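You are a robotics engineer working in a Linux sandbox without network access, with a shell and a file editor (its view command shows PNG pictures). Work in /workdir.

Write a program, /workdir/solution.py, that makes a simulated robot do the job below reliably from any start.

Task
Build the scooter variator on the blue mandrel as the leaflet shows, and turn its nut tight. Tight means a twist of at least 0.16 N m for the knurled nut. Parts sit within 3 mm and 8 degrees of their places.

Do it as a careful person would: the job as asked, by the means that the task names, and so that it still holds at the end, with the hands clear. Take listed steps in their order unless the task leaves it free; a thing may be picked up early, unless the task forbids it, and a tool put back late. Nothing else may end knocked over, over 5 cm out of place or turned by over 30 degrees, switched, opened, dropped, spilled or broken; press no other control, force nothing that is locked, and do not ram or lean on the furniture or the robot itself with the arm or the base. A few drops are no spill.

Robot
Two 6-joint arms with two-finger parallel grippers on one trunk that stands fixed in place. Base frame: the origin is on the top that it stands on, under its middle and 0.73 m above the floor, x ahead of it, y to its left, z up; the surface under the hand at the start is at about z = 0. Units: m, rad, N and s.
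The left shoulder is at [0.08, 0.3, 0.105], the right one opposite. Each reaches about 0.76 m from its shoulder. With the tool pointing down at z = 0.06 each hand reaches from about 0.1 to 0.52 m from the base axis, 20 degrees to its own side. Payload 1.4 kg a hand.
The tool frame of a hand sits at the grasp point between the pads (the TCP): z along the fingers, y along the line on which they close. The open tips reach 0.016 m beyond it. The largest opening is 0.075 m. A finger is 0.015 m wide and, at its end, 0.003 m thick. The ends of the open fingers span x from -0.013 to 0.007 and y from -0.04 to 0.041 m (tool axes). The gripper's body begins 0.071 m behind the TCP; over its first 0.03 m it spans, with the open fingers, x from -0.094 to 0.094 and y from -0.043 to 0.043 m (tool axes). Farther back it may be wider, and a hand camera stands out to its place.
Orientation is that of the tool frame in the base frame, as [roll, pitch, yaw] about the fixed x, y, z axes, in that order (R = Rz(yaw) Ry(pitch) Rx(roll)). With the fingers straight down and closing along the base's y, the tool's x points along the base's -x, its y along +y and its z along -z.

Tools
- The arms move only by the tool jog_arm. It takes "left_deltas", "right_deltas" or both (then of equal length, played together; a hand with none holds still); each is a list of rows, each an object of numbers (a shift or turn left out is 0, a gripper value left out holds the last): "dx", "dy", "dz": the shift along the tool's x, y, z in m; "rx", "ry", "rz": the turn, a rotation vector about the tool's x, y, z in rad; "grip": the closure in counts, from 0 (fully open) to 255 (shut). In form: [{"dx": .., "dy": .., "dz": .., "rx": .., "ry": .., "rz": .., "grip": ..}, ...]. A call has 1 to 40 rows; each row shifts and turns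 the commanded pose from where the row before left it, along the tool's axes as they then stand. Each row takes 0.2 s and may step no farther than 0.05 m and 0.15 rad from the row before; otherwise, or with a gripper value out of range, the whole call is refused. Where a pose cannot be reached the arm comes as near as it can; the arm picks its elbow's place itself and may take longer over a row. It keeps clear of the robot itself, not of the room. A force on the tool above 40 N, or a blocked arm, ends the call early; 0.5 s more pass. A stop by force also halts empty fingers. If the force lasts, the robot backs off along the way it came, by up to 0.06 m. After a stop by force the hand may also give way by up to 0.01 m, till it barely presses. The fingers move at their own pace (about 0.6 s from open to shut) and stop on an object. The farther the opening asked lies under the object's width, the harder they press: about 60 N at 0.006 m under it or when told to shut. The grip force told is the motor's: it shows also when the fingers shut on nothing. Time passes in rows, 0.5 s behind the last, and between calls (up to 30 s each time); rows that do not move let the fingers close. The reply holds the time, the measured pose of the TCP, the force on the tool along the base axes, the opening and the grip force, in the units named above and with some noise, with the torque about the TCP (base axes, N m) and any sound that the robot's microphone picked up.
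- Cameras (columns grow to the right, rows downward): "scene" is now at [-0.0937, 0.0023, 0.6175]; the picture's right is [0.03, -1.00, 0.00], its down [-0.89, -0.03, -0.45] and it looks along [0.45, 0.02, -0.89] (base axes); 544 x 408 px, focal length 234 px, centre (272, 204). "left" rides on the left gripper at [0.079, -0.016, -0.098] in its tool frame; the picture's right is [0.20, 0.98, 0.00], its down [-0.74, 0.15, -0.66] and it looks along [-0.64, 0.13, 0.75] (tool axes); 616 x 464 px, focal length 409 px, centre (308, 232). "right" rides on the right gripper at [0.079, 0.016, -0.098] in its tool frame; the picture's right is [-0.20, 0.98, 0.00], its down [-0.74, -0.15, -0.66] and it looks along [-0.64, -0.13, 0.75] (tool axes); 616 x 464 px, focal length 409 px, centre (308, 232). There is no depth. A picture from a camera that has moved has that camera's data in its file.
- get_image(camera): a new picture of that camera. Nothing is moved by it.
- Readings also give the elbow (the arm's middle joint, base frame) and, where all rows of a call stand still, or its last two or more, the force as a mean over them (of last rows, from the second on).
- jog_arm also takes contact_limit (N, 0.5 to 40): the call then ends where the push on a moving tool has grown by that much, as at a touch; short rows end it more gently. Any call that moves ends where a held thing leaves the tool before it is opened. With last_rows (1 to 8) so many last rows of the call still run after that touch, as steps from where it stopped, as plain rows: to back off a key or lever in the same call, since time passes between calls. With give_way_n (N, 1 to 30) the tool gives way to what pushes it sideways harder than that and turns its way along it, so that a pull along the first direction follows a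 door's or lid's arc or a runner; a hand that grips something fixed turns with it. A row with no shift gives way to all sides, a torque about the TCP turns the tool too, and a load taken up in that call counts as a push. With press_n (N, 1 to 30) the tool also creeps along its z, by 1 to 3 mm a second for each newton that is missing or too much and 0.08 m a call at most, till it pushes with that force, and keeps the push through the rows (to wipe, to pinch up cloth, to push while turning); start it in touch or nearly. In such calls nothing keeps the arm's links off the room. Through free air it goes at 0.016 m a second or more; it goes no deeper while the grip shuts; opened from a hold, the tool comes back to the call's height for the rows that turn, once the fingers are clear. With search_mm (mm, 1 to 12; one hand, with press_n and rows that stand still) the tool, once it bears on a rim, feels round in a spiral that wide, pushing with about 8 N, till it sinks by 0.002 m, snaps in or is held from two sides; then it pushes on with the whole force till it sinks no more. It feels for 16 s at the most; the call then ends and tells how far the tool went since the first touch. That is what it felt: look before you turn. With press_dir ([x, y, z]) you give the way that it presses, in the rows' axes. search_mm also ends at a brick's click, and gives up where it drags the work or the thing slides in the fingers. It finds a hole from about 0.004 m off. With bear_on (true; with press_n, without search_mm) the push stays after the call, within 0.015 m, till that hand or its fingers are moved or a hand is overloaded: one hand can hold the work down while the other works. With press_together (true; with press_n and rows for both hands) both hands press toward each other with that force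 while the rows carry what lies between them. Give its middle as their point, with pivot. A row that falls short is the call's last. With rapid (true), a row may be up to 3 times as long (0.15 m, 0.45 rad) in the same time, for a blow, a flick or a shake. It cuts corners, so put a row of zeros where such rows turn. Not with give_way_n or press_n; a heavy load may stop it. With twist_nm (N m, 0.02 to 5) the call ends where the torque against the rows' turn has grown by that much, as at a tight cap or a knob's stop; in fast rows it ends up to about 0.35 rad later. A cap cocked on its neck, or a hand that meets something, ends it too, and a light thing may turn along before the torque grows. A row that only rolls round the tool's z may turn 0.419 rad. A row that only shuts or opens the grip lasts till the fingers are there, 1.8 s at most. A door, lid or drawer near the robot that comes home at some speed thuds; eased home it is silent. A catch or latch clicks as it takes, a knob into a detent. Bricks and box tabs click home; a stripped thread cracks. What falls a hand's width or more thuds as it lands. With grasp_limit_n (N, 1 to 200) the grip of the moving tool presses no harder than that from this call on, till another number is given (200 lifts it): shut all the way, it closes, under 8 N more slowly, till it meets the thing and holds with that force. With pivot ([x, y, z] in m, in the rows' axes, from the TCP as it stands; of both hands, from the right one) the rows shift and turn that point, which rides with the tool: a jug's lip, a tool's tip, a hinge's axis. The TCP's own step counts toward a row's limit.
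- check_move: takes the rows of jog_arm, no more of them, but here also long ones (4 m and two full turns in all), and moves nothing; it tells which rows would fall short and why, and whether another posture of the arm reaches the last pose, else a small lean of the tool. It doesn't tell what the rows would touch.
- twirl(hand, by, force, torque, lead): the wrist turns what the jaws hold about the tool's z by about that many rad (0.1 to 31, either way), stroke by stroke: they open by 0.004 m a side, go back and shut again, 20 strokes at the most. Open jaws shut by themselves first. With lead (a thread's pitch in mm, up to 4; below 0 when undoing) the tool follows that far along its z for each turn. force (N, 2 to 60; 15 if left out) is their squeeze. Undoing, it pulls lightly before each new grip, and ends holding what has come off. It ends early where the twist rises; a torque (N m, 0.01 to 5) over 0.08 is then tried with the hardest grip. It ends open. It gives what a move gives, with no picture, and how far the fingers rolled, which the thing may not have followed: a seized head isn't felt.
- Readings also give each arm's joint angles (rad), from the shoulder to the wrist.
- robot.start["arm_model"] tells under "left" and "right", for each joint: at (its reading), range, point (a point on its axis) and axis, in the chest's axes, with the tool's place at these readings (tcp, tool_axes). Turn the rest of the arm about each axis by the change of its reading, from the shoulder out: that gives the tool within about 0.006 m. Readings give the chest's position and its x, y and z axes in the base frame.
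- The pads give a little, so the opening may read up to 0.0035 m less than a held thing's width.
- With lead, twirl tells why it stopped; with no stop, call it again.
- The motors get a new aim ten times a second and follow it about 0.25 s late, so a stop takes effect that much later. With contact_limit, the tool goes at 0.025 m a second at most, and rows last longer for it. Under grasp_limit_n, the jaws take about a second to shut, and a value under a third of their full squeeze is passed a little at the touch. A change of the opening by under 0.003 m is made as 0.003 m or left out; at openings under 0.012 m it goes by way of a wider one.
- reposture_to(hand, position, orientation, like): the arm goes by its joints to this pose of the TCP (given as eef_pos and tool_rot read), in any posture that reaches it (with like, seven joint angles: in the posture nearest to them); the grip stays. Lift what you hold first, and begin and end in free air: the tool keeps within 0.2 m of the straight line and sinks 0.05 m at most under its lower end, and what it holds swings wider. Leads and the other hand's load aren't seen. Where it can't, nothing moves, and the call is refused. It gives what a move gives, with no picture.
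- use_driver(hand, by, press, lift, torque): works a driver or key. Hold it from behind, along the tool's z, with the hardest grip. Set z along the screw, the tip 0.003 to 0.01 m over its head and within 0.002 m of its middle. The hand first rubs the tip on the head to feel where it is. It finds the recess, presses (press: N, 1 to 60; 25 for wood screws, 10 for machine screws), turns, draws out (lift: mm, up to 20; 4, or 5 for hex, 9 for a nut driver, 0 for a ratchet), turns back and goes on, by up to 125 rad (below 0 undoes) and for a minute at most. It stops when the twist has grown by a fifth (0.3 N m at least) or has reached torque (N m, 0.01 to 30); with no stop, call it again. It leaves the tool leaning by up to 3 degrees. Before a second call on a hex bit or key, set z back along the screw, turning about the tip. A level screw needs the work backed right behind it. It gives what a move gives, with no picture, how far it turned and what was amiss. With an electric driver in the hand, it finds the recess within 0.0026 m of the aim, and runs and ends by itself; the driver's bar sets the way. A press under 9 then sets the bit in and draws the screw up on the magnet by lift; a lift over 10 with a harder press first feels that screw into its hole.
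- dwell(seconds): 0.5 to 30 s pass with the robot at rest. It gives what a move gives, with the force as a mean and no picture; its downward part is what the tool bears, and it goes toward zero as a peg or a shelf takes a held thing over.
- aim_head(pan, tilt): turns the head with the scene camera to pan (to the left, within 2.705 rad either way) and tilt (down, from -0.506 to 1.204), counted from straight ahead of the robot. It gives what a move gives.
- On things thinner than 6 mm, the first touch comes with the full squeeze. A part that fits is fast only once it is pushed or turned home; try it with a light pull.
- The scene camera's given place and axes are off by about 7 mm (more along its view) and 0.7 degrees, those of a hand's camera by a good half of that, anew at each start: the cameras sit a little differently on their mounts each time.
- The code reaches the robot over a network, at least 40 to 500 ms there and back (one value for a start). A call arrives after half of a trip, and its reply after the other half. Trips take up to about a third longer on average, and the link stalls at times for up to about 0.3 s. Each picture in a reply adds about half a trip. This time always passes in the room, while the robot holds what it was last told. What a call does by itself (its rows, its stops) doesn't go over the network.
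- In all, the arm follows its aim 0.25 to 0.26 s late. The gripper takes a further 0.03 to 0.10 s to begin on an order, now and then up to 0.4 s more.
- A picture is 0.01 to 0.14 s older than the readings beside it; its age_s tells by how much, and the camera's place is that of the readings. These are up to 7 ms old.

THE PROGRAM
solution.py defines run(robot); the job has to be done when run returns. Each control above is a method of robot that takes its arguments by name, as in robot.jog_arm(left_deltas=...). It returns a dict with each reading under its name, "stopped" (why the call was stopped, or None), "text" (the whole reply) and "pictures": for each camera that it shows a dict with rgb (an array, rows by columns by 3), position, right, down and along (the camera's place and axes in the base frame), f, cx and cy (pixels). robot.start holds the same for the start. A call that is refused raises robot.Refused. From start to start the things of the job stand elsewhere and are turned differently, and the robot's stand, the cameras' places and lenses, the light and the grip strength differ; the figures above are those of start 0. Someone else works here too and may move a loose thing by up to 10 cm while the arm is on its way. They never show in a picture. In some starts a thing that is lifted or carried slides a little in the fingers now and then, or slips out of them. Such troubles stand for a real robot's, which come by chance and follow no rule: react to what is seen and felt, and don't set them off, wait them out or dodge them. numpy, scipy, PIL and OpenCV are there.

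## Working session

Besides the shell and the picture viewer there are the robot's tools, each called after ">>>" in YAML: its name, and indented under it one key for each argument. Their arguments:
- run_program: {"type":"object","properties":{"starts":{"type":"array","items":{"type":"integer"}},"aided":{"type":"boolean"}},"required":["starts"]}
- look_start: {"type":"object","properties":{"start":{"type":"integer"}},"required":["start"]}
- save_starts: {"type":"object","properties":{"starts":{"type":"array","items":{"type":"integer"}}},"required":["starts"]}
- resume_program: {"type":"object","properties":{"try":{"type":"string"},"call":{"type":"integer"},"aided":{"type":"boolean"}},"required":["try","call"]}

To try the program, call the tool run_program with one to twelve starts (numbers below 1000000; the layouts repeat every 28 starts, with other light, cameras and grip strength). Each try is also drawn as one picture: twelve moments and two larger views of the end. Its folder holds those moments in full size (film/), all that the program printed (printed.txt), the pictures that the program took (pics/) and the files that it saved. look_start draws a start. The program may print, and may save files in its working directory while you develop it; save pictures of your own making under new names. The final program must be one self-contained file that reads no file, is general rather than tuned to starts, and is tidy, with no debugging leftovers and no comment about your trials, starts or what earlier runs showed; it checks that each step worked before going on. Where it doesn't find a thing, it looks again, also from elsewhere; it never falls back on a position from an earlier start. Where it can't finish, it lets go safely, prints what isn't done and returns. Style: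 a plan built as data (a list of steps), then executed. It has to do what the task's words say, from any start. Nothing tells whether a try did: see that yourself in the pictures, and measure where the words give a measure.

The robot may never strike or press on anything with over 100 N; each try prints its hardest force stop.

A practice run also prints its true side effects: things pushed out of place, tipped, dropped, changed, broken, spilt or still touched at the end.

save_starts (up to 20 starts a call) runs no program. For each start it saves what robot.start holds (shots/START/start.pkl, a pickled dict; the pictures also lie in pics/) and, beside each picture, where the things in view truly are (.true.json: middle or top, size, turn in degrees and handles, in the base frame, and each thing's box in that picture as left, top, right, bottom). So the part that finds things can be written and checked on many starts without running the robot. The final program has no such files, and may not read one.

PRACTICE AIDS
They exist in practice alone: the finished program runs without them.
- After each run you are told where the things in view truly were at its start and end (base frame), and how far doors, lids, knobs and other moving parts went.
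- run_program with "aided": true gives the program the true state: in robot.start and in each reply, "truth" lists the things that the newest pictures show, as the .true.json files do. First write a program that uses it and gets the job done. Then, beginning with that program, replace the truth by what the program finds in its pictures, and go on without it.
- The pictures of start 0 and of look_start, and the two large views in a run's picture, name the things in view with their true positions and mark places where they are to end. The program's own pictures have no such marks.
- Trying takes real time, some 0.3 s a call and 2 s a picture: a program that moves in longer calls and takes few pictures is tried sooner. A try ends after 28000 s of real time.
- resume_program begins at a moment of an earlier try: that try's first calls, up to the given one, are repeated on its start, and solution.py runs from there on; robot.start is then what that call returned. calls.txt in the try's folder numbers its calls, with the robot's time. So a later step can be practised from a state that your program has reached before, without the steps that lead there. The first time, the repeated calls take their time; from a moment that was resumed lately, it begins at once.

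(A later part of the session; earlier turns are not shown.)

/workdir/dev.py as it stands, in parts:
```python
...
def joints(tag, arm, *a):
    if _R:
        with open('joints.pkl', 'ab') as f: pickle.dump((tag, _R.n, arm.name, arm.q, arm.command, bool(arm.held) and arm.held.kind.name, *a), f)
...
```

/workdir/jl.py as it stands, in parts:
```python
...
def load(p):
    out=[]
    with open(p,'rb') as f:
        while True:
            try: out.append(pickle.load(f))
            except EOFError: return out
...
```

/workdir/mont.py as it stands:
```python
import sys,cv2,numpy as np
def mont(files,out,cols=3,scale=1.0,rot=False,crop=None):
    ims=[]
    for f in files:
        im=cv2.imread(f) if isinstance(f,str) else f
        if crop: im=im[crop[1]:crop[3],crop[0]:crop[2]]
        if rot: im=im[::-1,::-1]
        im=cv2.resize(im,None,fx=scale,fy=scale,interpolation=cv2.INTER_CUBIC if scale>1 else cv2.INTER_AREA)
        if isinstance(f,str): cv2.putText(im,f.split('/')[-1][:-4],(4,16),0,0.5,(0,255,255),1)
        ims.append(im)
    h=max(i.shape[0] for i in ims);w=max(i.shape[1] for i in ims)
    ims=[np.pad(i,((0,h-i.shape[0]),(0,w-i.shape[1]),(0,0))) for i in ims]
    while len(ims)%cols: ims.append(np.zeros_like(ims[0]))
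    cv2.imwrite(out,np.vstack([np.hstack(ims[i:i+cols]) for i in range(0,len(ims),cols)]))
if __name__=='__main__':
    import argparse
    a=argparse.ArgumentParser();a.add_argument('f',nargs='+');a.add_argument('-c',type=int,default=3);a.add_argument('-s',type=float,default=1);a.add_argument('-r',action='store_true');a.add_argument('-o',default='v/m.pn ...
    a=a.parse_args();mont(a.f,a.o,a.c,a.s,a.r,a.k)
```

View /workdir/runs/017_start2/film.png

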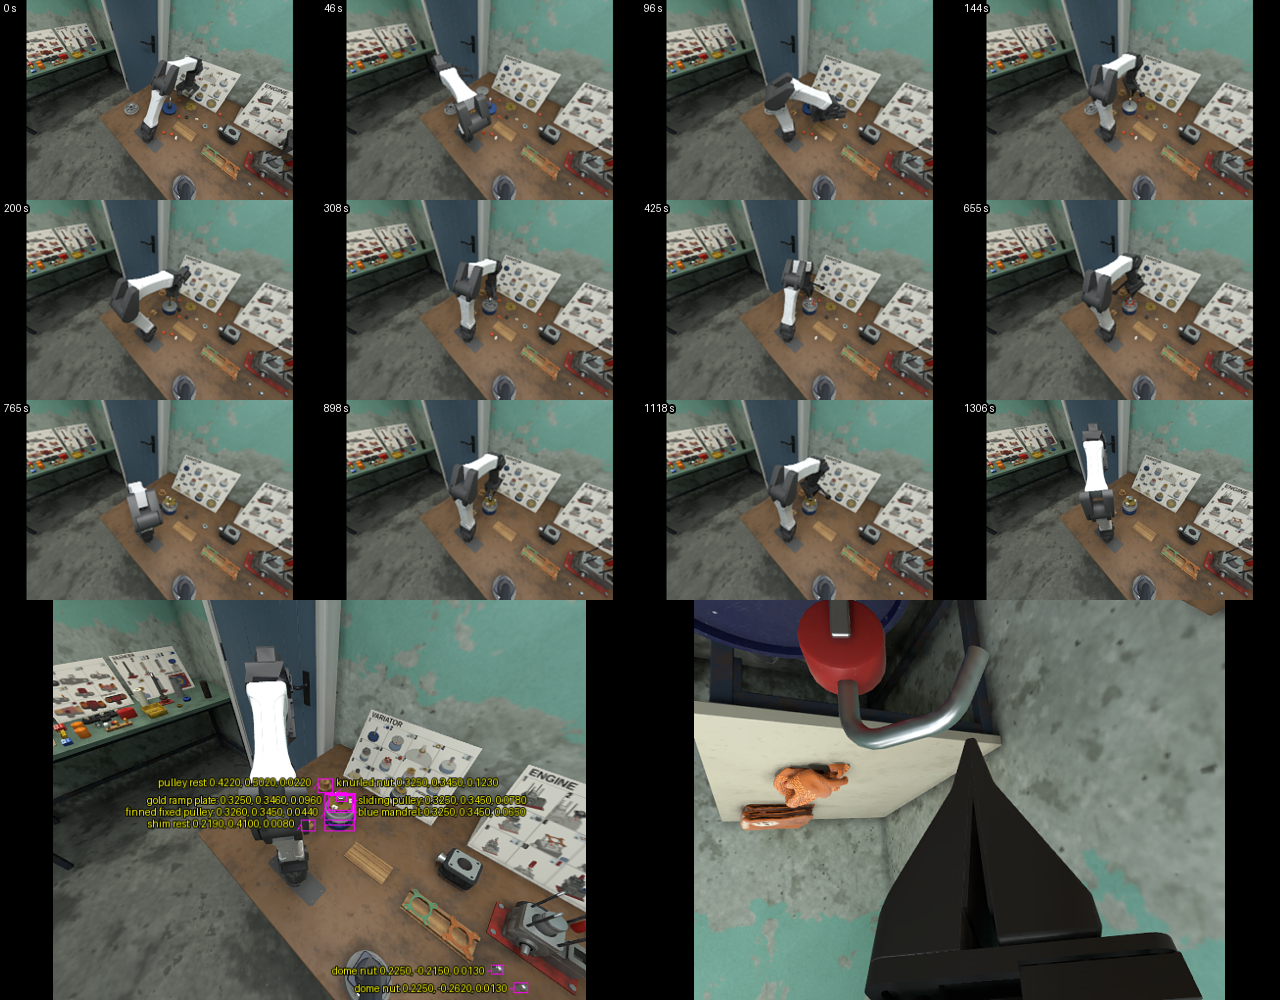

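```bash
cd /workdir; ls runs/017_start2 | head -50; grep -n "" runs/017_start2/notes.txt | sed -n '/===== 14/,$p' | grep -v "truth\|  yaw" | cut -d: -f2- | cut -c1-170 | head -150
```

```text
calls.txt
film
film.png
job10_call266.pkl
job11_call350.pkl
job12_call377.pkl
job13_call422.pkl
job14_call456.pkl
job15_call456.pkl
job16_call480.pkl
job17_call504.pkl
job18_call550.pkl
job19_call578.pkl
job1_call17.pkl
job20_call612.pkl
job2_call17.pkl
job3_call75.pkl
job4_call112.pkl
job5_call145.pkl
job6_call145.pkl
job7_call181.pkl
job8_call216.pkl
job9_call243.pkl
joints.pkl
notes.txt
ov
pics
printed.txt
solution.py
texts.txt
[456 690] ===== 14 true up the ramp plate
[456 690] ramp askew -0.05586492571251671
[456 690] ===== 15 put on slide 1 of 3
[456 690] plan slide 5 0.57 0.0 [ 0.9 -0.1  2.4  0.9  1.5 -0.3] [-0.4  0.2  1.7  1.3  1.5  0.8]
[462 698] part slide 0.67 191 [-0.5  0.1  2.1 -0.3 -0.3  1.6]
[463 699] at grip [-0.5 -1.3  1.2 -3.9 -5.2 -2.9]
[463 699] at grip [-0.5 -1.3  1.2 -3.9 -5.2 -2.9]
[464 700] gap 17.9 19.0
[466 702] hold slide 0.59 108 [ 0.1  0.1  0.2 -0.7 -1.6  0.1]
[470 712] hold slide 0.69 107 [-0.1  0.1  0.1 -0.   0.4 -0.1]
[470 712] stack  0.59 566 [-1.4  1.7  0.5  0.   0.6  0.8]
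[470 712] aim [ -3.    0.1 -18.6] 1.0
[473 716] hold slide 0.67 106 [-0.1  0.   0.2  0.1  0.5  0. ]
[473 716] stack  0.58 529 [-0.3  1.1 -0.1  0.3  0.5 -0.6]
[473 716] aim [ 0.6 -0.2  1. ] 1.0
[474 718] sink 10 [ 0.2 -0.4  1.2  2.6 -4.6 -0.7] [8.1, 3.8, 2.5]
[476 722] sink 0 [-1.7 -0.9  0.2 -2.3  5.2 -0.1] [1.5, -1.6, 5.2]
[479 724] stack  0.6 494 [-1.3  1.9  0.3  0.1  0.7  0.5]
[479 724] seated slide 0.58 159 [-0.2  0.5  0.1  1.8  0.7 -0.4]
[480 727] ===== 16 put on slide 2 of 3
[480 727] plan slide 95 0.4 0.0 [0.4 0.4 1.8 0.9 1.7 1. ] [-0.2 -0.1  2.   1.1  1.5 -0. ]
[486 735] part slide 0.69 229 [ 0.5  0.6 -2.   0.6  0.1 -0.1]
[487 737] at grip [-0.7 -0.  -0.5  3.1  4.3  0.4]
[487 737] at grip [-0.7 -0.  -0.5  3.1  4.3  0.4]
[488 738] gap 17.9 19.0
[490 740] hold slide 0.69 156 [ 0.9  0.3 -1.4 -0.4 -1.7  0.3]
[494 744] hold slide 0.63 154 [-0.4  0.1  0.6  0.2  1.6 -0.4]
[494 744] stack  0.58 1171 [ 1.   0.6  0.3 -0.2  0.6 -0.2]
[494 744] aim [  3.7  -1.9 -18.9] 2.2
[497 748] hold slide 0.68 152 [-0.2  0.   0.3  0.1  1.2  0.3]
[497 748] stack  0.58 1151 [ 0.8 -0.  -0.1  0.1  0.6 -0.1]
[497 748] aim [-0.1  0.1 -0.4] 1.3
[498 751] sink 10 [ 0.8 -0.   1.6 -2.1 -0.9 -0.9] [6.3, 3.6, 3.6]
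[500 754] sink 0 [ 1.5  0.4  0.7  4.5 -5.1 -0.8] [-0.2, 1.6, 4.0]
[503 756] stack  0.56 1220 [ 0.3  0.4  0.5  0.1  0.5 -0.4]
[503 756] seated slide 0.66 209 [-1.1 -0.2  0.3  1.1 -1.4  1.6]
[504 759] ===== 17 put on slide 3 of 3
[504 759] stage slide left 56 1.07 0.0 [148.6 395.6   1.1] [ 14.  596.   23.5]
[510 767] part slide 0.64 199 [-0.7  0.7  1.   0.4  0.4  0.1]
[511 769] at grip [ 0.2 -0.8 -0.6 -1.9 -0.5 -2.8]
[511 769] at grip [ 0.2 -0.8 -0.6 -1.9 -0.5 -2.8]
[512 770] gap 11.3 12.0
[514 772] hold slide 0.59 108 [ 0.   0.4  0.   0.2 -1.1  1.3]
[518 776] hold slide 0.61 110 [ 0.1  0.  -0.  -0.5 -0.3 -0.3]
[520 780] put down [-1.7  1.   4.4  1.6  1.7  5.2]
[523 784] part slide 0.67 197 [ 0.3 -0.5  4.9  0.2  0.2  1.4]
[523 784] plan slide 3 0.37 0.0 [-1.7  0.2  2.   0.8  1.7  0.7] [-0.   0.1  1.8  1.2  1.4 -0.9]
[529 792] part slide 0.64 188 [-1.2  1.  -2.2 -0.2  0.4 -0.1]
[530 794] at grip [ 0.1  0.2 -0.1  0.8 -0.9  2.8]
[530 794] at grip [ 0.1  0.2 -0.1  0.8 -0.9  2.8]
[531 794] gap 17.9 19.0
[533 797] hold slide 0.57 106 [-0.1  0.6 -1.1 -0.6  0.5 -0.1]
[538 812] hold slide 0.48 105 [-0.2  0.   0.2 -0.5  0.1 -0.4]
[538 812] stack  0.5 462 [-0.7 -0.3  0.4 -0.1  1.   1. ]
[538 812] aim [ -2.    0.6 -19.4] 1.0
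[541 816] hold slide 0.51 104 [-0.  -0.   0.1  0.   0.2 -0.4]
[541 816] stack  0.5 591 [ 0.2 -1.1  0.4  0.3  1.  -0. ]
[541 816] aim [ 1.5 -1.1  0.4] 0.6
[543 818] hold slide 0.51 104 [ 0.1  0.  -0.1 -0.4  0.2  0.1]
[543 818] stack  0.52 567 [ 0.3 -0.7  0.3  0.3  0.9  0. ]
[543 818] aim [0.4 0.2 0.6] 0.4
[544 820] sink 10 [ 1.1  0.3  0.6 -0.3 -6.4  2.1] [0.0, -1.2, 3.1]
[546 823] sink 0 [-0.   0.2  1.8 -0.7  1.8  0.8] [8.3, 1.2, 2.9]
[549 826] stack  0.54 458 [ 0.1 -0.2  0.4  0.1  1.   0.1]
[549 826] seated slide 0.53 151 [-0.2 -0.2  0.9 -0.5 -2.1  0.5]
[550 828] ===== 18 put on the spacer
[550 828] plan spacer 3 0.5 0.0 [0.3 0.2 2.  0.8 1.6 0.1] [-0.2  0.   1.8  1.2  1.6  0.2]
[556 836] part spacer 0.71 356 [ 0.1 -0.2 -0.2  0.  -0.1 -0. ]
[557 838] at grip [-1.1 -0.9 -0.3  0.5 -0.7 -2. ]
[557 838] at grip [-1.1 -0.9 -0.3  0.5 -0.7 -2. ]
[558 839] gap 24.6 26.000000000000004
[560 841] hold spacer 0.62 255 [ 0.2  0.2 -0.   0.   0.  -0. ]
[564 845] hold spacer 0.56 256 [-0.1  0.   0.1  0.1  0.1 -0. ]
[564 845] stack  0.53 947 [-0.3  1.1  0.4 -0.3  0.1 -0.7]
[564 845] aim [-0.2  1.2 -6.6] 1.2
[567 849] hold spacer 0.56 255 [-0.   0.   0.   0.1  0.  -0. ]
[567 849] stack  0.56 928 [ 0.1  0.1  0.2  0.1 -0.5 -0.4]
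[567 849] aim [-0.6 -1.4 -1.5] 0.5
[569 852] hold spacer 0.55 256 [ 0.  -0.  -0.1 -0.   0.1  0. ]
[569 852] stack  0.56 933 [ 0.   0.1  0.5  0.1 -0.6  0.1]
[569 852] aim [-0.9 -0.6 -0.5] 0.5
[571 854] hold spacer 0.54 256 [ 0.  -0.  -0.   0.1 -0.  -0. ]
[571 854] stack  0.56 949 [-0.  -0.1  0.5  0.  -0.6 -0.1]
[571 854] aim [ 0.1 -0.6 -0.4] 0.3
[572 856] sink 18 [ 0.6 -0.3  1.   2.  -0.8 -1.5] [7.4, 3.0, 4.3]
[573 858] sink 8 [ 0.7  0.7 -0.4 -4.  -0.7  3.4] [3.0, 0.0, 1.5]
[574 860] sink 0 [-0.6 -0.3  0.5  1.2  4.1 -1.5] [3.7, 1.4, 4.8]
[577 862] stack  0.5 1057 [-0.1  0.1  0.5  0.2 -0.2 -0. ]
[577 862] seated spacer 0.65 296 [-0.  -0.4  0.7  0.2  0.7 -1. ]
[578 864] ===== 19 start the nut
[578 864] plan nut 3 0.53 0.0 [0.6 0.5 1.6 0.9 1.6 0. ] [-0.2 -0.   1.8  1.2  1.6  0.6]
[588 878] part nut 0.6 375 [ 1.3 -1.3  0.2 -0.2 -0.4  0. ]
[591 881] part nut 0.61 375 [-0.4  0.3 -0.7 -0.1  0.  -0. ]
[592 883] at grip [-0.5 -0.7 -0.3  2.5  1.3 -4.3]
[592 883] at grip [-0.5 -0.7 -0.3  2.5  1.3 -4.3]
[593 884] gap 30.4 32.0
[595 886] hold nut 0.68 276 [-0.5  0.7  0.1  0.3 -0.4 -0.1]
[599 891] hold nut 0.58 275 [-0.1  0.   0.2  0.1 -0.1 -0. ]
[599 891] stack  0.54 1111 [-0.   1.3  0.9  0.2  0.4  0.3]
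[599 891] aim [ 1.1 -1.5 -5.8] 0.8
[602 895] hold nut 0.58 275 [-0.  -0.   0.  -0.1 -0.1  0. ]
[602 895] stack  0.55 1086 [ 0.1 -0.4  0.9  0.2  0.3 -0.3]
[602 895] aim [-0.  -1.4 -0.6] 0.0
[604 898] hold nut 0.59 274 [ 0.1  0.  -0.2  0.   0.1 -0. ]
[604 898] stack  0.54 1111 [ 0.3 -0.3  0.6  0.3  0.4 -0.1]
[604 898] aim [ 0.3 -0.1 -1. ] 0.3
[605 900] sink 10 [-0.9  0.   3.5  3.4 -6.1 -3.1] [7.5, 3.0, 5.2]
[607 904] sink 10 [-0.8  0.   2.8  4.6 -6.9 -0.9] [-3.9, 0.1, 3.8]
[612 913] stack  0.52 928 [-1.3 -1.2  0.4 -0.2  0.8  0.6]
[612 913] nut nut 0.59 369 [ 0.4 -0.9  9.9  0.5  0.2  0. ]
[612 913] ===== 20 turn the nut tight
[619 925] stack  0.52 1060 [0.3 0.6 0.7 0.6 1.  0. ]
[619 925] nut nut 0.59 379 [-0.4  0.8 10.2  0.1 -0.2 -0. ]
[622 942] stroke 30 31 30.8 [-1.  -0.8  0.7 -4.9  4.2  0.7] [0.28, -0.25, 0.15] 30.0 None
[625 950] stack  0.5 1086 [-0.2  0.6  0.4  0.7  1.2  0.2]
[625 950] nut nut 0.59 379 [-0.3  0.5  9.6  0.1 -0.5 -0. ]
[627 965] stroke 30 31 31.2 [-0.5 -0.9  0.6 -2.8  7.2 -0.3] [0.32, -0.35, 0.11] 30.6 None
[630 973] stack  0.49 1062 [-0.1  0.6  0.6  0.7  1.3 -0. ]
[630 973] nut nut 0.6 379 [-0.3  0.8  8.8  0.3 -0.6  0. ]
[633 988] stroke 30 31 30.4 [-1.2 -0.5 -1.   1.   9.1  0.5] [0.43, -0.2, 0.16] 30.2 None
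[636 996] stack  0.49 1046 [-0.1  0.4  0.6  0.7  1.2 -0.1]
[636 996] nut nut 0.61 378 [-0.4  0.9  8.   0.3 -0.8  0. ]
[640 1013] stroke 30 31 30.8 [ -0.3  -1.1   1.8 -11.7  11.   -6.9] [0.23, -0.35, 0.14] 30.2 None
[643 1022] stack  0.5 1024 [-0.1  0.1  0.5  0.7  1.2 -0. ]
[643 1022] nut nut 0.61 378 [-0.3  0.9  7.2  0.6 -0.2 -0. ]
[646 1036] stroke 30 31 31.2 [ 0.  -1.5  1.1 -4.  15.2 -4. ] [0.4, -0.36, 0.1] 31.4 None
[649 1045] stack  0.5 1054 [ 0.4  0.4  0.4  0.6  1.1 -0. ]
[649 1045] nut nut 0.61 378 [-0.4  0.8  6.7  0.5 -0.5  0. ]
[653 1061] stroke 30 31 30.4 [-0.5 -1.5  1.3 -3.9 18.6  0.1] [0.45, -0.25, 0.12] 30.2 None
[656 1069] stack  0.52 1053 [0.2 0.  0.7 0.8 1.2 0. ]
[656 1069] nut nut 0.6 379 [-0.4  0.9  6.   0.3 -0.7 -0. ]
[660 1084] stroke 30 31 30.8 [ 0.1 -1.2  2.3 -9.2 19.6  2.5] [0.27, -0.36, 0.15] 30.1 None
[663 1093] stack  0.5 1026 [0.1 0.1 0.3 0.9 1.2 0.1]
[663 1093] nut nut 0.62 379 [-0.5  0.9  5.3  0.4 -0.6 -0. ]
[667 1110] stroke 30 31 31.2 [-0.  -1.5  2.1 -6.2 22.6  5.2] [0.34, -0.22, 0.14] 31.4 None
[670 1118] stack  0.49 1024 [-0.3  0.2  0.5  0.9  1.2  0.1]
[670 1118] nut nut 0.62 380 [-0.3  0.9  4.6  0.3 -0.7 -0. ]
[674 1136] stroke 30 31 30.4 [ 0.5 -1.8  2.6 -8.6 26.1 -0.3] [0.42, -0.34, 0.11] 30.4 None
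[677 1145] stack  0.49 1005 [-0.1  0.2  0.6  1.   1.3 -0.1]
[677 1145] nut nut 0.6 379 [-0.5  0.9  4.   0.1 -0.6 -0. ]
[681 1160] stroke 30 31 30.8 [ 0.6 -2.3  3.9 -8.6 22.8  7.9] [0.2, -0.19, 0.1] 28.2 None
[684 1168] stack  0.5 1018 [0.1 0.5 0.3 1.  1.3 0.1]
[684 1168] nut nut 0.62 380 [-0.4  0.4  3.6 -0.1 -1.  -0. ]
[688 1182] stroke 30 31 31.2 [  0.2  -1.8   3.7 -10.1  25.4   3.2] [0.26, -0.07, 0.14] 31.0 None
[691 1191] stack  0.49 1002 [ 0.1  0.1  0.5  1.   1.3 -0.1]
[691 1191] nut nut 0.64 379 [-0.5  0.8  2.7  0.3 -0.6  0. ]
[695 1206] stroke 30 31 30.4 [ 0.6 -2.   4.  -9.3 29.8  6.3] [0.38, -0.28, 0.14] 30.3 None
[698 1214] stack  0.48 986 [0.1 0.2 0.6 0.9 1.2 0. ]
[698 1214] nut nut 0.6 369 [-0.5  0.9  2.   0.2 -0.8 -0. ]
[702 1231] stroke 30 31 30.8 [  1.3  -2.7   4.4 -17.   27.    4. ] [0.2, -0.12, 0.14] 30.4 None
```

```bash
cd /workdir && for k in 2 5 17; do echo == $k; grep "stroke\|nut nut" runs/017_start$k/notes.txt | tail -14 | cut -c1-200; tail -1 runs/017_start$k/notes.txt; done; tail -12 runs/017_start2/texts.txt | cut -c1-400
```

```text
== 2
[677 1145] nut nut 0.6 379 [-0.5  0.9  4.   0.1 -0.6 -0. ]
[681 1160] stroke 30 31 30.8 [ 0.6 -2.3  3.9 -8.6 22.8  7.9] [0.2, -0.19, 0.1] 28.2 None
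[684 1168] nut nut 0.62 380 [-0.4  0.4  3.6 -0.1 -1.  -0. ]
[688 1182] stroke 30 31 31.2 [  0.2  -1.8   3.7 -10.1  25.4   3.2] [0.26, -0.07, 0.14] 31.0 None
[691 1191] nut nut 0.64 379 [-0.5  0.8  2.7  0.3 -0.6  0. ]
[695 1206] stroke 30 31 30.4 [ 0.6 -2.   4.  -9.3 29.8  6.3] [0.38, -0.28, 0.14] 30.3 None
[698 1214] nut nut 0.6 369 [-0.5  0.9  2.   0.2 -0.8 -0. ]
[702 1231] stroke 30 31 30.8 [  1.3  -2.7   4.4 -17.   27.    4. ] [0.2, -0.12, 0.14] 30.4 None
[705 1239] nut nut 0.58 359 [-0.3  0.7  1.2 -0.6 -0.8  0. ]
[709 1255] stroke 30 31 31.2 [  2.3  -2.8   3.5 -17.6  30.   10.8] [0.18, -0.06, 0.14] 30.1 None
[712 1264] nut nut 0.64 356 [-0.6  0.9  0.7  0.2 -0.7  0. ]
[716 1278] stroke 22 31 30.4 [  2.   -2.3   4.  -12.8  29.5  46.2] [0.26, -0.09, -0.04] 30.4 stopped in row 24 (left hand): the torque grew by the amount asked; the commanded pose is now the measured 
[719 1285] nut nut 0.62 378 [-0.6  1.   0.2  0.4 -0.4  0. ]
[723 1293] stroke 2 31 30.4 [  1.1   1.1  -0.9   2.2 -13.9   3.8] [-0.02, -0.07, -0.18] 28.1 stopped in row 4 (left hand): the torque grew by the amount asked; the commanded pose is now the measured o
[733 1306] cpu 121 real 2264 MB 141
== 5
[767 1243] nut nut 0.53 339 [-0.3 -0.1  3.9 -0.4 -0.2 -0. ]
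[771 1257] stroke 23 24 31.1 [-1.7 -1.4 -0.1  8.8  3.   3.1] [0.21, -0.06, 0.16] 27.4 None
[774 1263] nut nut 0.52 343 [-0.5 -0.2  3.4 -0.4 -0.1  0. ]
[777 1276] stroke 23 24 31.1 [-1.5 -2.  -0.1  9.3  0.5  2.2] [0.21, -0.2, 0.11] 28.5 None
[780 1282] nut nut 0.52 352 [ 0.7  0.4  2.6 -0.  -0.4  0. ]
[784 1298] stroke 23 24 30.4 [-1.8 -1.   1.  12.7 -3.1  3. ] [0.19, -0.14, 0.12] 28.4 None
[787 1304] nut nut 0.54 346 [ 0.6  0.4  2.1 -0.2 -0.2  0. ]
[791 1320] stroke 23 24 31.1 [-1.7 -1.8 -0.9 13.2 -1.5 -2.3] [0.1, -0.18, 0.12] 27.2 None
[794 1327] nut nut 0.49 345 [-0.3 -0.   1.8 -0.3 -0.1 -0. ]
[797 1341] stroke 23 24 31.1 [-1.3 -2.7 -1.2  9.2  0.1  2. ] [0.22, -0.07, 0.17] 28.7 None
[800 1347] nut nut 0.52 351 [ 0.7  0.4  0.9  0.1 -0.4  0. ]
[804 1361] stroke 17 24 30.4 [ -1.7  -2.1  -0.7   8.8   1.9 -25.2] [0.04, -0.16, -0.06] 29.1 stopped in row 19 (left hand): the torque grew by the amount asked; the commanded pose is now the measured 
[807 1366] nut nut 0.51 351 [ 0.8  0.4  0.6 -0.2 -0.6  0. ]
[811 1373] stroke 0 24 30.7 [  1.9   0.6   0.9 -12.8 -17.2  32. ] [0.22, 0.0, -0.21] 27.8 stopped in row 3 (left hand): the torque grew by the amount asked; the commanded pose is now the measured one
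[821 1387] cpu 117 real 2532 MB 140
== 17
[876 1616] nut nut 0.62 367 [ 0.8  0.6  3.8 -0.2 -0.1  0. ]
[880 1634] stroke 30 31 31.2 [  0.1   2.8  -0.3  18.7 -11.9   5.6] [0.11, -0.25, 0.12] 26.8 None
[883 1643] nut nut 0.58 359 [ 0.  -0.2  3.6 -0.5  0.5 -0. ]
[887 1658] stroke 30 31 31.2 [ -0.3   2.3   0.1  18.1 -12.    7.6] [0.1, -0.08, 0.11] 26.5 None
[890 1666] nut nut 0.6 364 [ 0.8  0.7  2.4  0.5 -0.  -0. ]
[894 1683] stroke 30 31 30.7 [ -0.1   3.6   0.4  24.  -12.3  12. ] [0.16, -0.05, 0.1] 26.6 None
[897 1692] nut nut 0.6 360 [ 0.6  0.3  1.9 -0.3  0.1  0. ]
[901 1707] stroke 30 31 31.2 [ -0.4   1.2  -0.1   8.7 -11.8  19.3] [0.16, 0.14, 0.13] 27.3 None
[904 1715] nut nut 0.63 368 [ 1.   0.7  0.9  0.4 -0.2 -0. ]
[908 1733] stroke 30 31 30.7 [-0.7  2.9 -2.5 19.6 -4.7 27.5] [0.05, -0.36, 0.42] 26.2 None
[911 1742] nut nut 0.63 365 [ 0.9  0.6  0.4 -0.4  0.1  0. ]
[915 1750] stroke 0 31 31.4 [-2.2 -2.  -2.5 -4.3 -8.6 11.6] [0.06, 0.01, -0.3] 27.0 stopped in row 3 (left hand): the torque grew by the amount asked; the commanded pose is now the measured one
[918 1752] nut nut 0.6 362 [ 0.9  0.6  0.4 -0.3 -0.1  0. ]
[922 1761] stroke 0 31 31.0 [  2.2   0.2  -0.   -5.1 -12.3  74.7] [0.06, 0.06, -0.21] 27.0 stopped in row 3 (left hand): the torque grew by the amount asked; the commanded pose is now the measured one
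[931 1776] cpu 136 real 2896 MB 142
722 1290.5 jog_arm  ||  
723 1292.6 jog_arm  || stopped in row 4 (left hand): the torque grew by the amount asked; the commanded pose is now the measured one 
724 1293.6 jog_arm  ||  
725 1295.2 jog_arm  ||  
726 1296.7 dwell  ||  
727 1297.7 jog_arm  ||  
728 1299.4 jog_arm  ||  
729 1300.6 jog_arm  ||  
730 1300.6 check_move  || every row is in reach 
731 1303.5 jog_arm  ||  
732 1304.2 reposture_to  ||  
733 1305.8 dwell  ||  
```

```bash
cd /workdir && echo == 0; grep -v "truth\|  yaw" runs/017_start0/notes.txt | cut -c1-150 | head -40;  echo == 22; grep -B6 -A3 "TROUBLE" runs/017_start22/notes.txt | cut -c1-170; grep -i "reach" runs/017_start22/texts.txt | cut -c1-420 | head
```

```text
== 0
[0 0] ===== 0 find the parts
[4 5] fingers left 0.82 [ 1.4 -5.  -5.7]
[12 16] fingers right 0.83 [-0.6  2.6  3.7]
[16 23] ===== 1 make room round the mandrel
[16 23] stage slide left 6 0.5 0.0 [446.7  29.7   0.5] [130.3 110.1  23.8]
[24 37] part slide 0.73 189 [ 0.3 -2.  -2.5  0.1 -0.6 -0.1]
[27 41] part slide 0.71 189 [ 0.6 -0.2  0.7  0.2 -0.   0.5]
[28 43] at grip [-1.8  0.9 -2.2  4.1  4.6  1.9]
[31 49] at grip [ 0.2 -1.6  3.6 -5.6 -4.7 -2.3]
[32 50] gap 17.9 19.0
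[34 52] hold slide 0.53 109 [ 1.3  0.3 -0.   0.1  1.5  0. ]
[39 64] hold slide 0.58 110 [-0.6  0.1  0.6 -0.4 -1.4 -0.6]
[41 68] put down [ 0.1 -0.   0.8  1.1 -3.9 -1.9]
[44 71] part slide 0.61 189 [ 0.2 -1.   0.8 -0.3  0.1 -0.8]
[44 71] ===== 2 put on the fixed pulley
[48 77] part fixed pulley 0.7 310 [ 2.   0.3 -1.1 -0.2  0.3 -9.2]
[48 77] stage boss left 0 0.01 0.0 [347.  293.4  -0.8] [389.4 313.9  30. ]
[59 94] part boss 0.6 352 [ 0.6  0.1 -0.5 -0.  -0.8 -0. ]
[60 96] at grip [ 0.6 -0.4  0.4 -0.2 -2.9 -1.8]
[60 96] at grip [ 0.6 -0.4  0.4 -0.2 -2.9 -1.8]
[61 97] gap 23.0 24.0
[63 100] hold boss 0.45 263 [-0.2  0.4  0.3  0.1 -0.7 -0. ]
[67 104] hold boss 0.49 261 [ 0.1  0.1 -0.1  0.   0.1 -0. ]
[69 108] put down [ 1.5  1.1  0.4 -1.2 -3.9  1. ]
[72 111] part boss 0.64 352 [-0.2 -0.3 -0.3  0.1 -0.8 -0. ]
[72 111] stage boss left 0 0.01 0.0 [393.6 314.8  -0.3] [389.4 284.1  30. ]
[79 119] part boss 0.63 351 [-0.3 -1.4 -1.6 -0.1  0.1 -0. ]
[80 121] at grip [-1.2  0.  -0.9  1.1  1.6  1.8]
[80 121] at grip [-1.2  0.  -0.9  1.1  1.6  1.8]
[81 122] gap 23.0 24.0
[83 125] hold boss 0.5 268 [-0.   0.4  0.   0.1 -0.7 -0. ]
[87 128] hold boss 0.48 266 [-0.2  0.1  0.2  0.  -0.1 -0. ]
[89 132] put down [ 1.  -1.2  0.7 -0.6  1.6 -1.8]
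[92 136] part boss 0.61 350 [-1.   0.3 -0.3 -0.  -0.7 -0. ]
[92 136] stage boss left 0 0.01 0.0 [392.2 283.1  -0.3] [389.4 313.9  30. ]
[99 144] part boss 0.64 352 [-0.3  0.  -1.6  0.1 -0.   0. ]
[100 146] at grip [-1.   0.5 -1.   2.2 -1.8  0.9]
[100 146] at grip [-1.   0.5 -1.   2.2 -1.8  0.9]
[101 148] gap 23.0 24.0
[103 150] hold boss 0.47 268 [-0.4  0.4  0.3  0.2 -0.9 -0.1]
== 22
[275 382] stack  0.46 1061 [ 0.5  0.8 -0.2  0.1  0.6  1.8]
[275 382] seated roller 0.6 40 [ 0.3 -0.8  1.4  0.7 -0.1 -2.8]
[275 382]    truth [ 2.9 -0.5  1.2] tilt 11 89.2 yaw 171.0 168.2
[276 384] ===== 10 put in roller 4 of 6
[276 384] plan roller 0 1.0 0.003 [ 1.4  0.7  1.3  0.9  1.4 -0.6] [ 0.8  0.7  1.1  1.3  1.5 -0.4]
[283 398] part roller 0.08 91 [-14.8  -9.9   4.9  -0.   -0.   -0.9]
[283 398] TROUBLE the roller is not in its place
[395 534] review ramp plate 0.75 [ 1.  -1.7 -1.7]
[395 534] review spacer 0.61 [ 0.1 -1.6 -0.5]
[395 534] review nut 0.63 [-0.6  0.7 -1.5]
--
[424 580] ===== 11 put in roller 5 of 6
[424 580] plan roller 0 1.14 0.003 [1.5 0.8 1.1 0.8 1.9 0.6] [0.6 0.5 1.3 1.4 1.7 1.5]
[437 601] part roller 0.5 86 [ 3.1 -1.4  3.7 -0.   0.   0.3]
[437 601]    truth [ 1.7 -4.5  3.4] tilt 37 90.0 yaw -47.0 133.6
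[439 603] part roller 0.51 86 [-0.  -0.  -1.4 -0.   0.1 -0.8]
[439 603]    truth [ 1.6 -4.5  2. ] tilt 37 90.1 yaw -47.0 132.9
[441 605] TROUBLE the left arm stopped: out of reach
[449 620] plan roller 0 1.44 0.003 [1.4 0.8 1.1 0.8 1.9 0.6] [0.6 0.5 1.3 1.4 1.7 1.5]
[457 638] part roller 0.51 101 [ 0.8 -0.3 -0.4  0.2 -0.2  3.4]
[457 638]    truth [ 2.4 -4.8  1.5] tilt 37 89.9 yaw -47.0 136.3
[461 643] part roller 0.49 91 [-1.1  0.9  1.  -0.2  0.2 -3.9]
[461 643]    truth [ 1.4 -3.8  2.5] tilt 37 90.1 yaw -47.0 132.4
[464 646] part roller 0.47 85 [-0.7 -0.1  0.3  0.1 -0.1  1.4]
[464 646]    truth [ 0.7 -4.   2.8] tilt 37 90.0 yaw -47.0 133.8
[466 649] TROUBLE the left arm stopped: out of reach
[475 665] stage roller right 0 0.05 0.0 [ 140.3 -237.2   12.8] [152.  -4.  24.]
[482 678] part roller 0.69 90 [-1.1  1.9 -1.9 -0.4  0.4 -1.4]
[482 678]    truth [-0.4 -2.1  0.9] tilt 37 90.6 yaw -47.0 132.4
[484 679] TROUBLE the right arm stopped: out of reach
[491 689] cpu 61 real 871 MB 155
6 5.8 check_move  || every row is in reach 
14 15.1 check_move  || every row is in reach 
17 19.3 check_move  || every row is in reach 
22 25.7 check_move  || every row is in reach 
34 39.9 check_move  || every row is in reach 
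45 52.2 check_move  || every row is in reach 
51 62.7 check_move  || every row is in reach 
63 84.7 check_move  || every row is in reach 
91 125.7 check_move  || every row is in reach 
105 145.5 check_move  || every row is in reach 
```

```bash
cd /workdir && grep -i "reach" runs/017_start22/texts.txt | grep -v "every row" | cut -c1-520; sed -n '438,441p;462,466p;480,484p' runs/017_start22/calls.txt | cut -c1-300; python jl.py 017_start22 436 442 | cut -c1-220; python jl.py 017_start22 480 485 | cut -c1-220; cat jl.py
```

```text
438 602.7 s jog_arm
439 602.7 s get_image
440 604.2 s jog_arm
441 605.0 s reposture_to
462 644.5 s jog_arm
463 646.4 s jog_arm
464 646.5 s get_image
465 647.9 s jog_arm
466 648.7 s reposture_to
480 676.5 s jog_arm
481 678.1 s jog_arm
482 678.1 s get_image
483 679.3 s jog_arm
484 680.9 s dwell
436 settle need [   4.4    0.0    0.0    0.0    0.5   -3.3] miss [  -1.9   -2.9    1.6   -1.4   -2.5   -3.2] cmd-q [   9.6   -2.8   -4.8    0.2   19.6   15.9] w +000++ 3
438 settle need [  -3.6   14.4  -39.8   30.4    2.0    2.9] miss [   1.5   -1.2    6.0   -4.8   -0.4   -3.3] cmd-q [   6.7   30.2    5.3  -18.2   18.1   16.8] w +++-++ 3
480 travel need [  -3.5   16.3  115.6 -133.8    0.7   -9.7] miss [  -0.6    5.5   -1.3   -4.6   -2.9    3.6] cmd-q [  -7.4    4.8   15.3  -19.4    2.9  -17.6] w -++-0- 3
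481 settle need [   0.6   -5.5    1.3    4.6    2.9   -3.6] miss [   0.4    3.0    1.7   -5.1   -0.8   -2.4] cmd-q [   6.6    7.2   12.3  -18.9   16.8   15.4] w +++-++ 3
import pickle,sys,numpy as np
np.set_printoptions(precision=1,suppress=True,linewidth=230,formatter={'float':lambda x:f'{x:6.1f}'})
def load(p):
    out=[]
    with open(p,'rb') as f:
        while True:
            try: out.append(pickle.load(f))
            except EOFError: return out
if __name__=='__main__':
    R=load(f'runs/{sys.argv[1]}/joints.pkl');a,b=int(sys.argv[2]),int(sys.argv[3])
    for r in R:
        if not a<=r[1]<=b: continue
        if r[0]=='look': print(r[1],'look  drift',(r[6]-r[3])*1e3); continue
        tag,n,arm,q,cmd,held,before,path,commands,ways,learn,carried=r
        print(n,tag[:6],'need',(path[-1]-before[0])*1e3,'miss',(q-path[-1])*1e3,'cmd-q',(cmd-q)*1e3,'w',''.join('-0+'[int(w)+1] for w in ways),len(path))
```

```bash
cd /workdir && grep "^440 \|^465 \|^483 \|^441 " runs/017_start22/texts.txt; cat runs/017_start22/printed.txt | head; head -30 runs/017_start22/calls.txt; grep -n "out of reach" -r runs/0*/texts.txt | head -5 | cut -c1-400; python - <<'E'
import pickle,numpy as np
from jl import load
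for r in load('runs/017_start22/joints.pkl'):
    if 434<=r[1]<=484 and r[0]!='look': print(r[0],r[1],r[2],np.round(r[3],2).tolist())
E
```

```text
440 604.2 jog_arm  ||  
441 605.0 reposture_to  ||  
465 647.9 jog_arm  ||  
483 679.3 jog_arm  ||  
put in roller 4 of 6: the roller is not in its place.
put in roller 5 of 6: the left arm stopped: out of reach.
put in roller 5 of 6: the left arm stopped: out of reach.
The right arm keeps its aim: it found no way there; nothing moved
put in roller 5 of 6: the right arm stopped: out of reach.
Not done: put in roller 5 of 6; put in roller 6 of 6; put on the ramp plate; true up the ramp plate; put on slide 1 of 3; put on slide 2 of 3; put on slide 3 of 3; put on the spacer; start the nut; turn the nut tight
1 0.8 s reposture_to
2 3.3 s jog_arm
3 4.1 s jog_arm
4 4.2 s get_image
5 5.8 s jog_arm
6 5.8 s check_move
7 8.8 s jog_arm
8 9.6 s reposture_to
9 10.3 s reposture_to
10 12.9 s jog_arm
11 13.7 s jog_arm
12 13.7 s get_image
13 15.1 s jog_arm
14 15.2 s check_move
15 18.5 s jog_arm
16 19.3 s reposture_to
17 19.6 s check_move
18 23.4 s jog_arm
19 24.1 s reposture_to
20 24.2 s get_image
21 25.7 s jog_arm
22 25.8 s check_move
23 28.0 s jog_arm
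24 28.7 s reposture_to
25 29.9 s jog_arm
26 31.5 s jog_arm
27 33.0 s jog_arm
28 34.6 s jog_arm
29 34.7 s get_image
30 36.8 s jog_arm
settle 435 left [1.45, 0.81, 1.01, 0.91, 1.87, 0.6]
settle 436 left [1.45, 0.81, 1.02, 0.91, 1.87, 0.59]
settle 438 left [1.45, 0.82, 0.98, 0.93, 1.87, 0.59]
go_straight 444 left [1.44, 0.82, 0.99, 0.92, 1.86, 0.57]
cross 448 left [-0.84, -0.25, 1.42, 1.3, 1.59, 0.05]
cross 452 left [1.45, 0.84, 0.8, 1.1, 1.87, 0.58]
settle 454 left [1.44, 0.84, 0.79, 1.09, 1.86, 0.58]
travel 455 left [1.44, 0.82, 0.98, 0.93, 1.87, 0.58]
settle 456 left [1.44, 0.82, 0.98, 0.93, 1.87, 0.58]
settle 458 left [1.44, 0.84, 0.96, 0.96, 1.9, 0.64]
settle 459 left [1.45, 0.84, 0.95, 0.96, 1.9, 0.64]
settle 460 left [1.45, 0.85, 0.94, 0.97, 1.9, 0.64]
settle 462 left [1.45, 0.82, 1.0, 0.92, 1.86, 0.57]
settle 463 left [1.45, 0.81, 1.0, 0.91, 1.86, 0.57]
go_straight 469 left [1.45, 0.82, 0.98, 0.93, 1.88, 0.6]
travel 472 left [1.45, 0.85, 0.77, 1.11, 1.87, 0.59]
cross 474 left [-0.84, -0.25, 1.43, 1.3, 1.59, 0.04]
cross 478 right [0.31, -0.62, 2.42, 1.33, 1.56, 1.12]
travel 480 right [0.3, -0.6, 2.54, 1.19, 1.56, 1.11]
settle 481 right [0.3, -0.6, 2.54, 1.19, 1.56, 1.11]
```

```bash
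cd /workdir && grep -h "sound\|heard" runs/017_start*/texts.txt | cut -c1-250 | head; sed -n '/===== 11/,$p' runs/017_start13/notes.txt | grep -v "review\|  yaw" | cut -c1-150 | head -90
```

```text
[300 465] ===== 11 put in roller 5 of 6
[300 465] plan roller 0 0.94 0.005 [0.7 0.9 1.1 1.2 1.  1.4] [ 0.7 -0.2  2.2  0.7  1.9  0.6]
[307 478] part roller 0.75 97 [-2.3 -0.5 -1.3 -0.  -0.   0.2]
[307 478]    truth [-3.2 -1.9 -2.3] tilt 0 90.0 yaw -140.0 40.5
[308 480] at grip [-0.6 -0.4 -0.8 -1.  -2.9  1.9]
[308 480] at grip [-0.6 -0.4 -0.8 -1.  -2.9  1.9]
[309 481] gap 14.1 15.0
[311 484] hold roller 0.68 46 [ 2.1  0.4 -1.8  0.2 -0.   0.5]
[311 484]    truth [-2.6 -0.4  1.7] tilt 1 89.1 yaw -140.0 40.1
[315 490] hold roller 0.7 46 [-0.3  0.1  0.4 -0.1 -0.  -0.4]
[315 490]    truth [2.8 0.3 0.9] tilt 79 90.5 yaw 173.0 -6.2
[315 490] stack  0.49 1005 [ 2.3  0.2  0.6 -0.3  1.   0.2]
[315 490] aim [  4.1   0.2 -25.5] 1.0
[318 494] hold roller 0.61 45 [-0.6  0.1  0.7 -0.1  0.   0.3]
[318 494]    truth [ 3.3 -0.3  0.5] tilt 79 90.0 yaw 176.0 -3.6
[318 494] stack  0.18 902 [-6.4  0.6  0.7 -0.4 -0.  -0.7]
[318 494] TROUBLE the mandrel is not seen
[325 504] hold roller 0.68 46 [ 0.5 -0.  -0.6  0.3  0.  -0.6]
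[325 504]    truth [-1.2  0.9 -1.2] tilt 19 90.2 yaw -152.0 28.0
[327 508] put down [ 0.3  0.2 -0.3  3.5 -1.8  4.7]
[330 511] part roller 0.74 94 [ 7.1  2.3 -2.7 -0.2 -0.1 -1. ]
[330 511]    truth [-1.6 -0.4 -2.7] tilt 24 89.8 yaw -152.0 26.6
[344 528] stack  0.57 1711 [-2.  -1.7  0.7  0.2  0.6 -0. ]
[344 528] stack  0.51 1604 [ 1.2  0.7  0.3 -0.   0.4  0.2]
[344 528] stack  0.49 1587 [-1.4 -2.   0.2 -0.5  0.8 -0.2]
[344 528] plan roller 1 0.76 0.003 [-0.5  0.4  1.8  1.1  1.6 -0. ] [ 0.7 -0.2  2.1  0.7  1.8  0.6]
[351 543] part roller 0.74 109 [-0.   0.5 -0.2 -0.2 -0.1  0.4]
[351 543]    truth [-1.6  0.1 -2.9] tilt 24 89.6 yaw -152.0 27.1
[352 545] at grip [ 0.  -0.8 -0.5  0.1 -0.   2.1]
[352 545] at grip [ 0.  -0.8 -0.5  0.1 -0.   2.1]
[353 546] gap 14.1 15.0
[355 548] hold roller 0.7 42 [ 0.7  0.4 -1.1  0.3  0.   0.3]
[355 548]    truth [-1.7  0.8 -0.2] tilt 24 89.3 yaw -153.0 26.9
[359 554] hold roller 0.6 42 [-0.4  0.1  0.8 -0.1 -0.  -0. ]
[359 554]    truth [ 3.2 -0.  -0. ] tilt 24 89.9 yaw 177.0 -3.4
[359 554] stack  0.5 1277 [ 2.4  1.4  0.3 -0.6  0.9  0.3]
[359 554] aim [  2.9   5.  -26. ] 0.8
[363 559] hold roller 0.64 42 [-0.2  0.1  0.1  0.1  0.  -0.1]
[363 559]    truth [ 3.7 -0.6 -0.6] tilt 25 89.3 yaw 177.0 -1.5
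[363 559] stack  0.43 1077 [ 0.9  0.9 -0.1 -0.6  1.1 -0.2]
[363 559] aim [-1.4 -1.  -1.6] 0.2
[369 567] hold roller 0.62 42 [-0.   0.1  0.  -0.1 -0.  -0.2]
[369 567]    truth [ 3.1 -0.7  0.4] tilt 25 89.1 yaw 177.0 -0.9
[369 567] stack  0.5 1059 [ 0.7 -0.1  0.2 -0.5  1.   0.1]
[369 567] aim [ 0.3 -0.3 -0.4] 0.3
[370 569] sink 8 [ 0.5 -0.   0.2  5.5 -0.2 -1.4] [0.7, 0.7, 3.8]
[373 572] stack  0.51 1226 [ 0.3 -0.2  0.6 -0.4  0.9  2.1]
[373 572] seated roller 0.5 92 [-0.1 -0.4  0.2 -3.6  0.   1.5]
[373 572]    truth [-0.5 -0.8  1.5] tilt 11 86.0 yaw 179.0 10.8
[373 572]    truth [-14.5 -23.8   1.5] tilt 11 86.0 yaw -61.0 10.8
[374 574] ===== 12 put in roller 6 of 6
[374 574] stage roller right 0 0.01 0.0 [493.6 -95.3   8.4] [140. -16.  24.]
[385 592] part roller 0.55 86 [ 0.1  0.7 -1.1  0.2  0.1  1.2]
[385 592]    truth [-0.3  0.4 -2.6] tilt 0 90.2 yaw 25.0 25.0
[386 594] at grip [-2.   0.8 -1.2  0.6  6.7  2. ]
[389 599] at grip [ 1.2  0.4 -1.5 -3.6 -0.4 -2.4]
[390 600] gap 14.1 15.0
[392 602] hold roller 0.58 38 [-0.8 -0.2  1.6  0.8 -0.  -0.3]
[392 602]    truth [ 0.9  1.5 -1.9] tilt 1 89.6 yaw 25.0 25.1
[396 608] hold roller 0.6 39 [ 0.2 -0.2 -0.3  0.2  0.  -0.2]
[396 608]    truth [-1.8 -1.8  1.4] tilt 31 89.9 yaw 84.0 84.4
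[398 611] put down [-0.7  1.2  0.8  0.6 -1.3  3.6]
[401 614] part roller 0.58 93 [ 0.  -1.5  1.1 -0.  -0.2 -0.9]
[401 614]    truth [-1.6 -0.3  1.1] tilt 24 89.8 yaw 84.0 83.4
[404 621] plan roller 0 0.83 0.003 [ 1.4  0.4  1.7  1.   1.6 -0.3] [ 0.7  0.2  1.7  1.2  1.4 -1.5]
[410 632] part roller 0.59 102 [-0.3 -2.5  3.2  0.   0.2  1.9]
[410 632]    truth [-1.9 -2.7  4.3] tilt 24 90.0 yaw 84.0 85.4
[412 634] part roller 0.6 98 [ 0.3  0.4  0.3 -0.  -0.4  1.2]
[412 634]    truth [-1.7 -2.3  4.6] tilt 24 89.5 yaw 84.0 86.4
[413 636] at grip [-0.5  0.1 -0.7  3.7  1.1  1.6]
[413 636] at grip [-0.5  0.1 -0.7  3.7  1.1  1.6]
[414 637] gap 14.1 15.0
[416 639] hold roller 0.56 43 [0.4 0.3 1.5 1.  0.  0.6]
[416 639]    truth [-1.7 -2.3  4.3] tilt 25 90.5 yaw 86.0 86.2
[420 644] hold roller 0.69 41 [-0.5  0.1  0.4  0.1  0.  -0.4]
[420 644]    truth [-0.9 -1.8 -0.6] tilt 35 91.0 yaw 59.0 59.9
[420 644] stack  0.47 1049 [-1.8 -0.  -0.2 -0.3  1.   0.2]
[420 644] aim [ -0.5  -0.3 -27.9] 0.3
[427 653] stack  0.41 1292 [-0.8 -0.9 -0.5 -0.4  0.9  0. ]
[427 653] aim [ 1.3 -0.8 -1.1] 0.1
[429 656] stack  0.4 1281 [-0.9 -1.1 -0.2 -0.3  0.8 -0. ]
[429 656] aim [-0.4 -0.7 -1.2] 0.3
[436 665] stack  0.41 1275 [-0.3 -0.5 -0.5 -0.4  0.9 -0.1]
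[436 665] aim [ 0.7  0.1 -1.6] 0.4
[437 668] sink 8 [-0.7  0.3  0.2 -2.2  2.6 -1. ] [1.0, 0.2, 3.6]
[440 670] stack  0.4 1249 [-0.9  0.3  0.7 -0.1  1.3 -2.4]
[440 670] seated roller 0.13 19 [-0.8  0.1  1.   0.1  0.1 -0.7]
[440 670]    truth [  9.  -25.4   2.4] tilt 11 91.2 yaw 177.0 56.9
[440 670]    truth [-4.  -0.4 -1.6] tilt 35 91.2 yaw 69.0 56.9
[440 670] TROUBLE the roller is not seen in its seat
```

```bash
cd /workdir && sed -n '/^\[440 670\] TROUBLE/,$p' runs/017_start13/notes.txt | grep -v "  yaw" | cut -c1-150 | head -30; python mont.py runs/017_start13/ov/{0315_stack,0318_stack,0436_stack,0440_stack,0440_seated}.jpg runs/017_start13/ov/*again.jpg -c 3 -s 1
```

```text
[440 670] TROUBLE the roller is not seen in its seat
[457 692] stack  0.45 1658 [ 0.4  1.1 -0.1 -0.3  0.8  0.6]
[457 692] stack  0.54 1716 [-0.8  0.7 -0.  -0.1  1.4 -0.3]
[457 692] stack  0.49 1639 [ 0.6  0.4  0.5 -0.3  0.7  0.3]
[457 692] again roller 0.6 312 [   3.9    0.1    2.5  -53.6  -37.5 -160.5]
[457 692]    truth [ 13.6 -25.4   3.8] tilt 11 73.5 yaw 177.0 -121.9
[457 692]    truth [ 0.6 -0.4 -0.2] tilt 35 73.5 yaw 69.0 -121.9
[457 692]    truth [-25.4  -0.4   3.8] tilt 11 73.5 yaw -61.0 -121.9
[457 692] turn -90 3.0 0.7932598195176547
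[463 706] stack  0.44 845 [ 0.4 -0.9 -0.2  0.   1.1  0.5]
[471 722] stack  0.46 808 [-0.4  1.6 -0.2  0.2  1.2 -0.5]
[471 722] TROUBLE there is no way to take the roller to its place
[486 765] stack  0.48 1713 [-0.5 -1.5 -0.2 -0.5  0.7 -1.5]
[486 765] stack  0.55 1628 [-1.1  0.7 -0.7 -0.5  1.4  0.9]
[486 765] stack  0.53 1613 [-0.4 -1.8 -0.3 -0.   0.7  0.1]
[486 765] TROUBLE there is no way to take the roller to its place
[491 800] cpu 132 real 1132 MB 143
```

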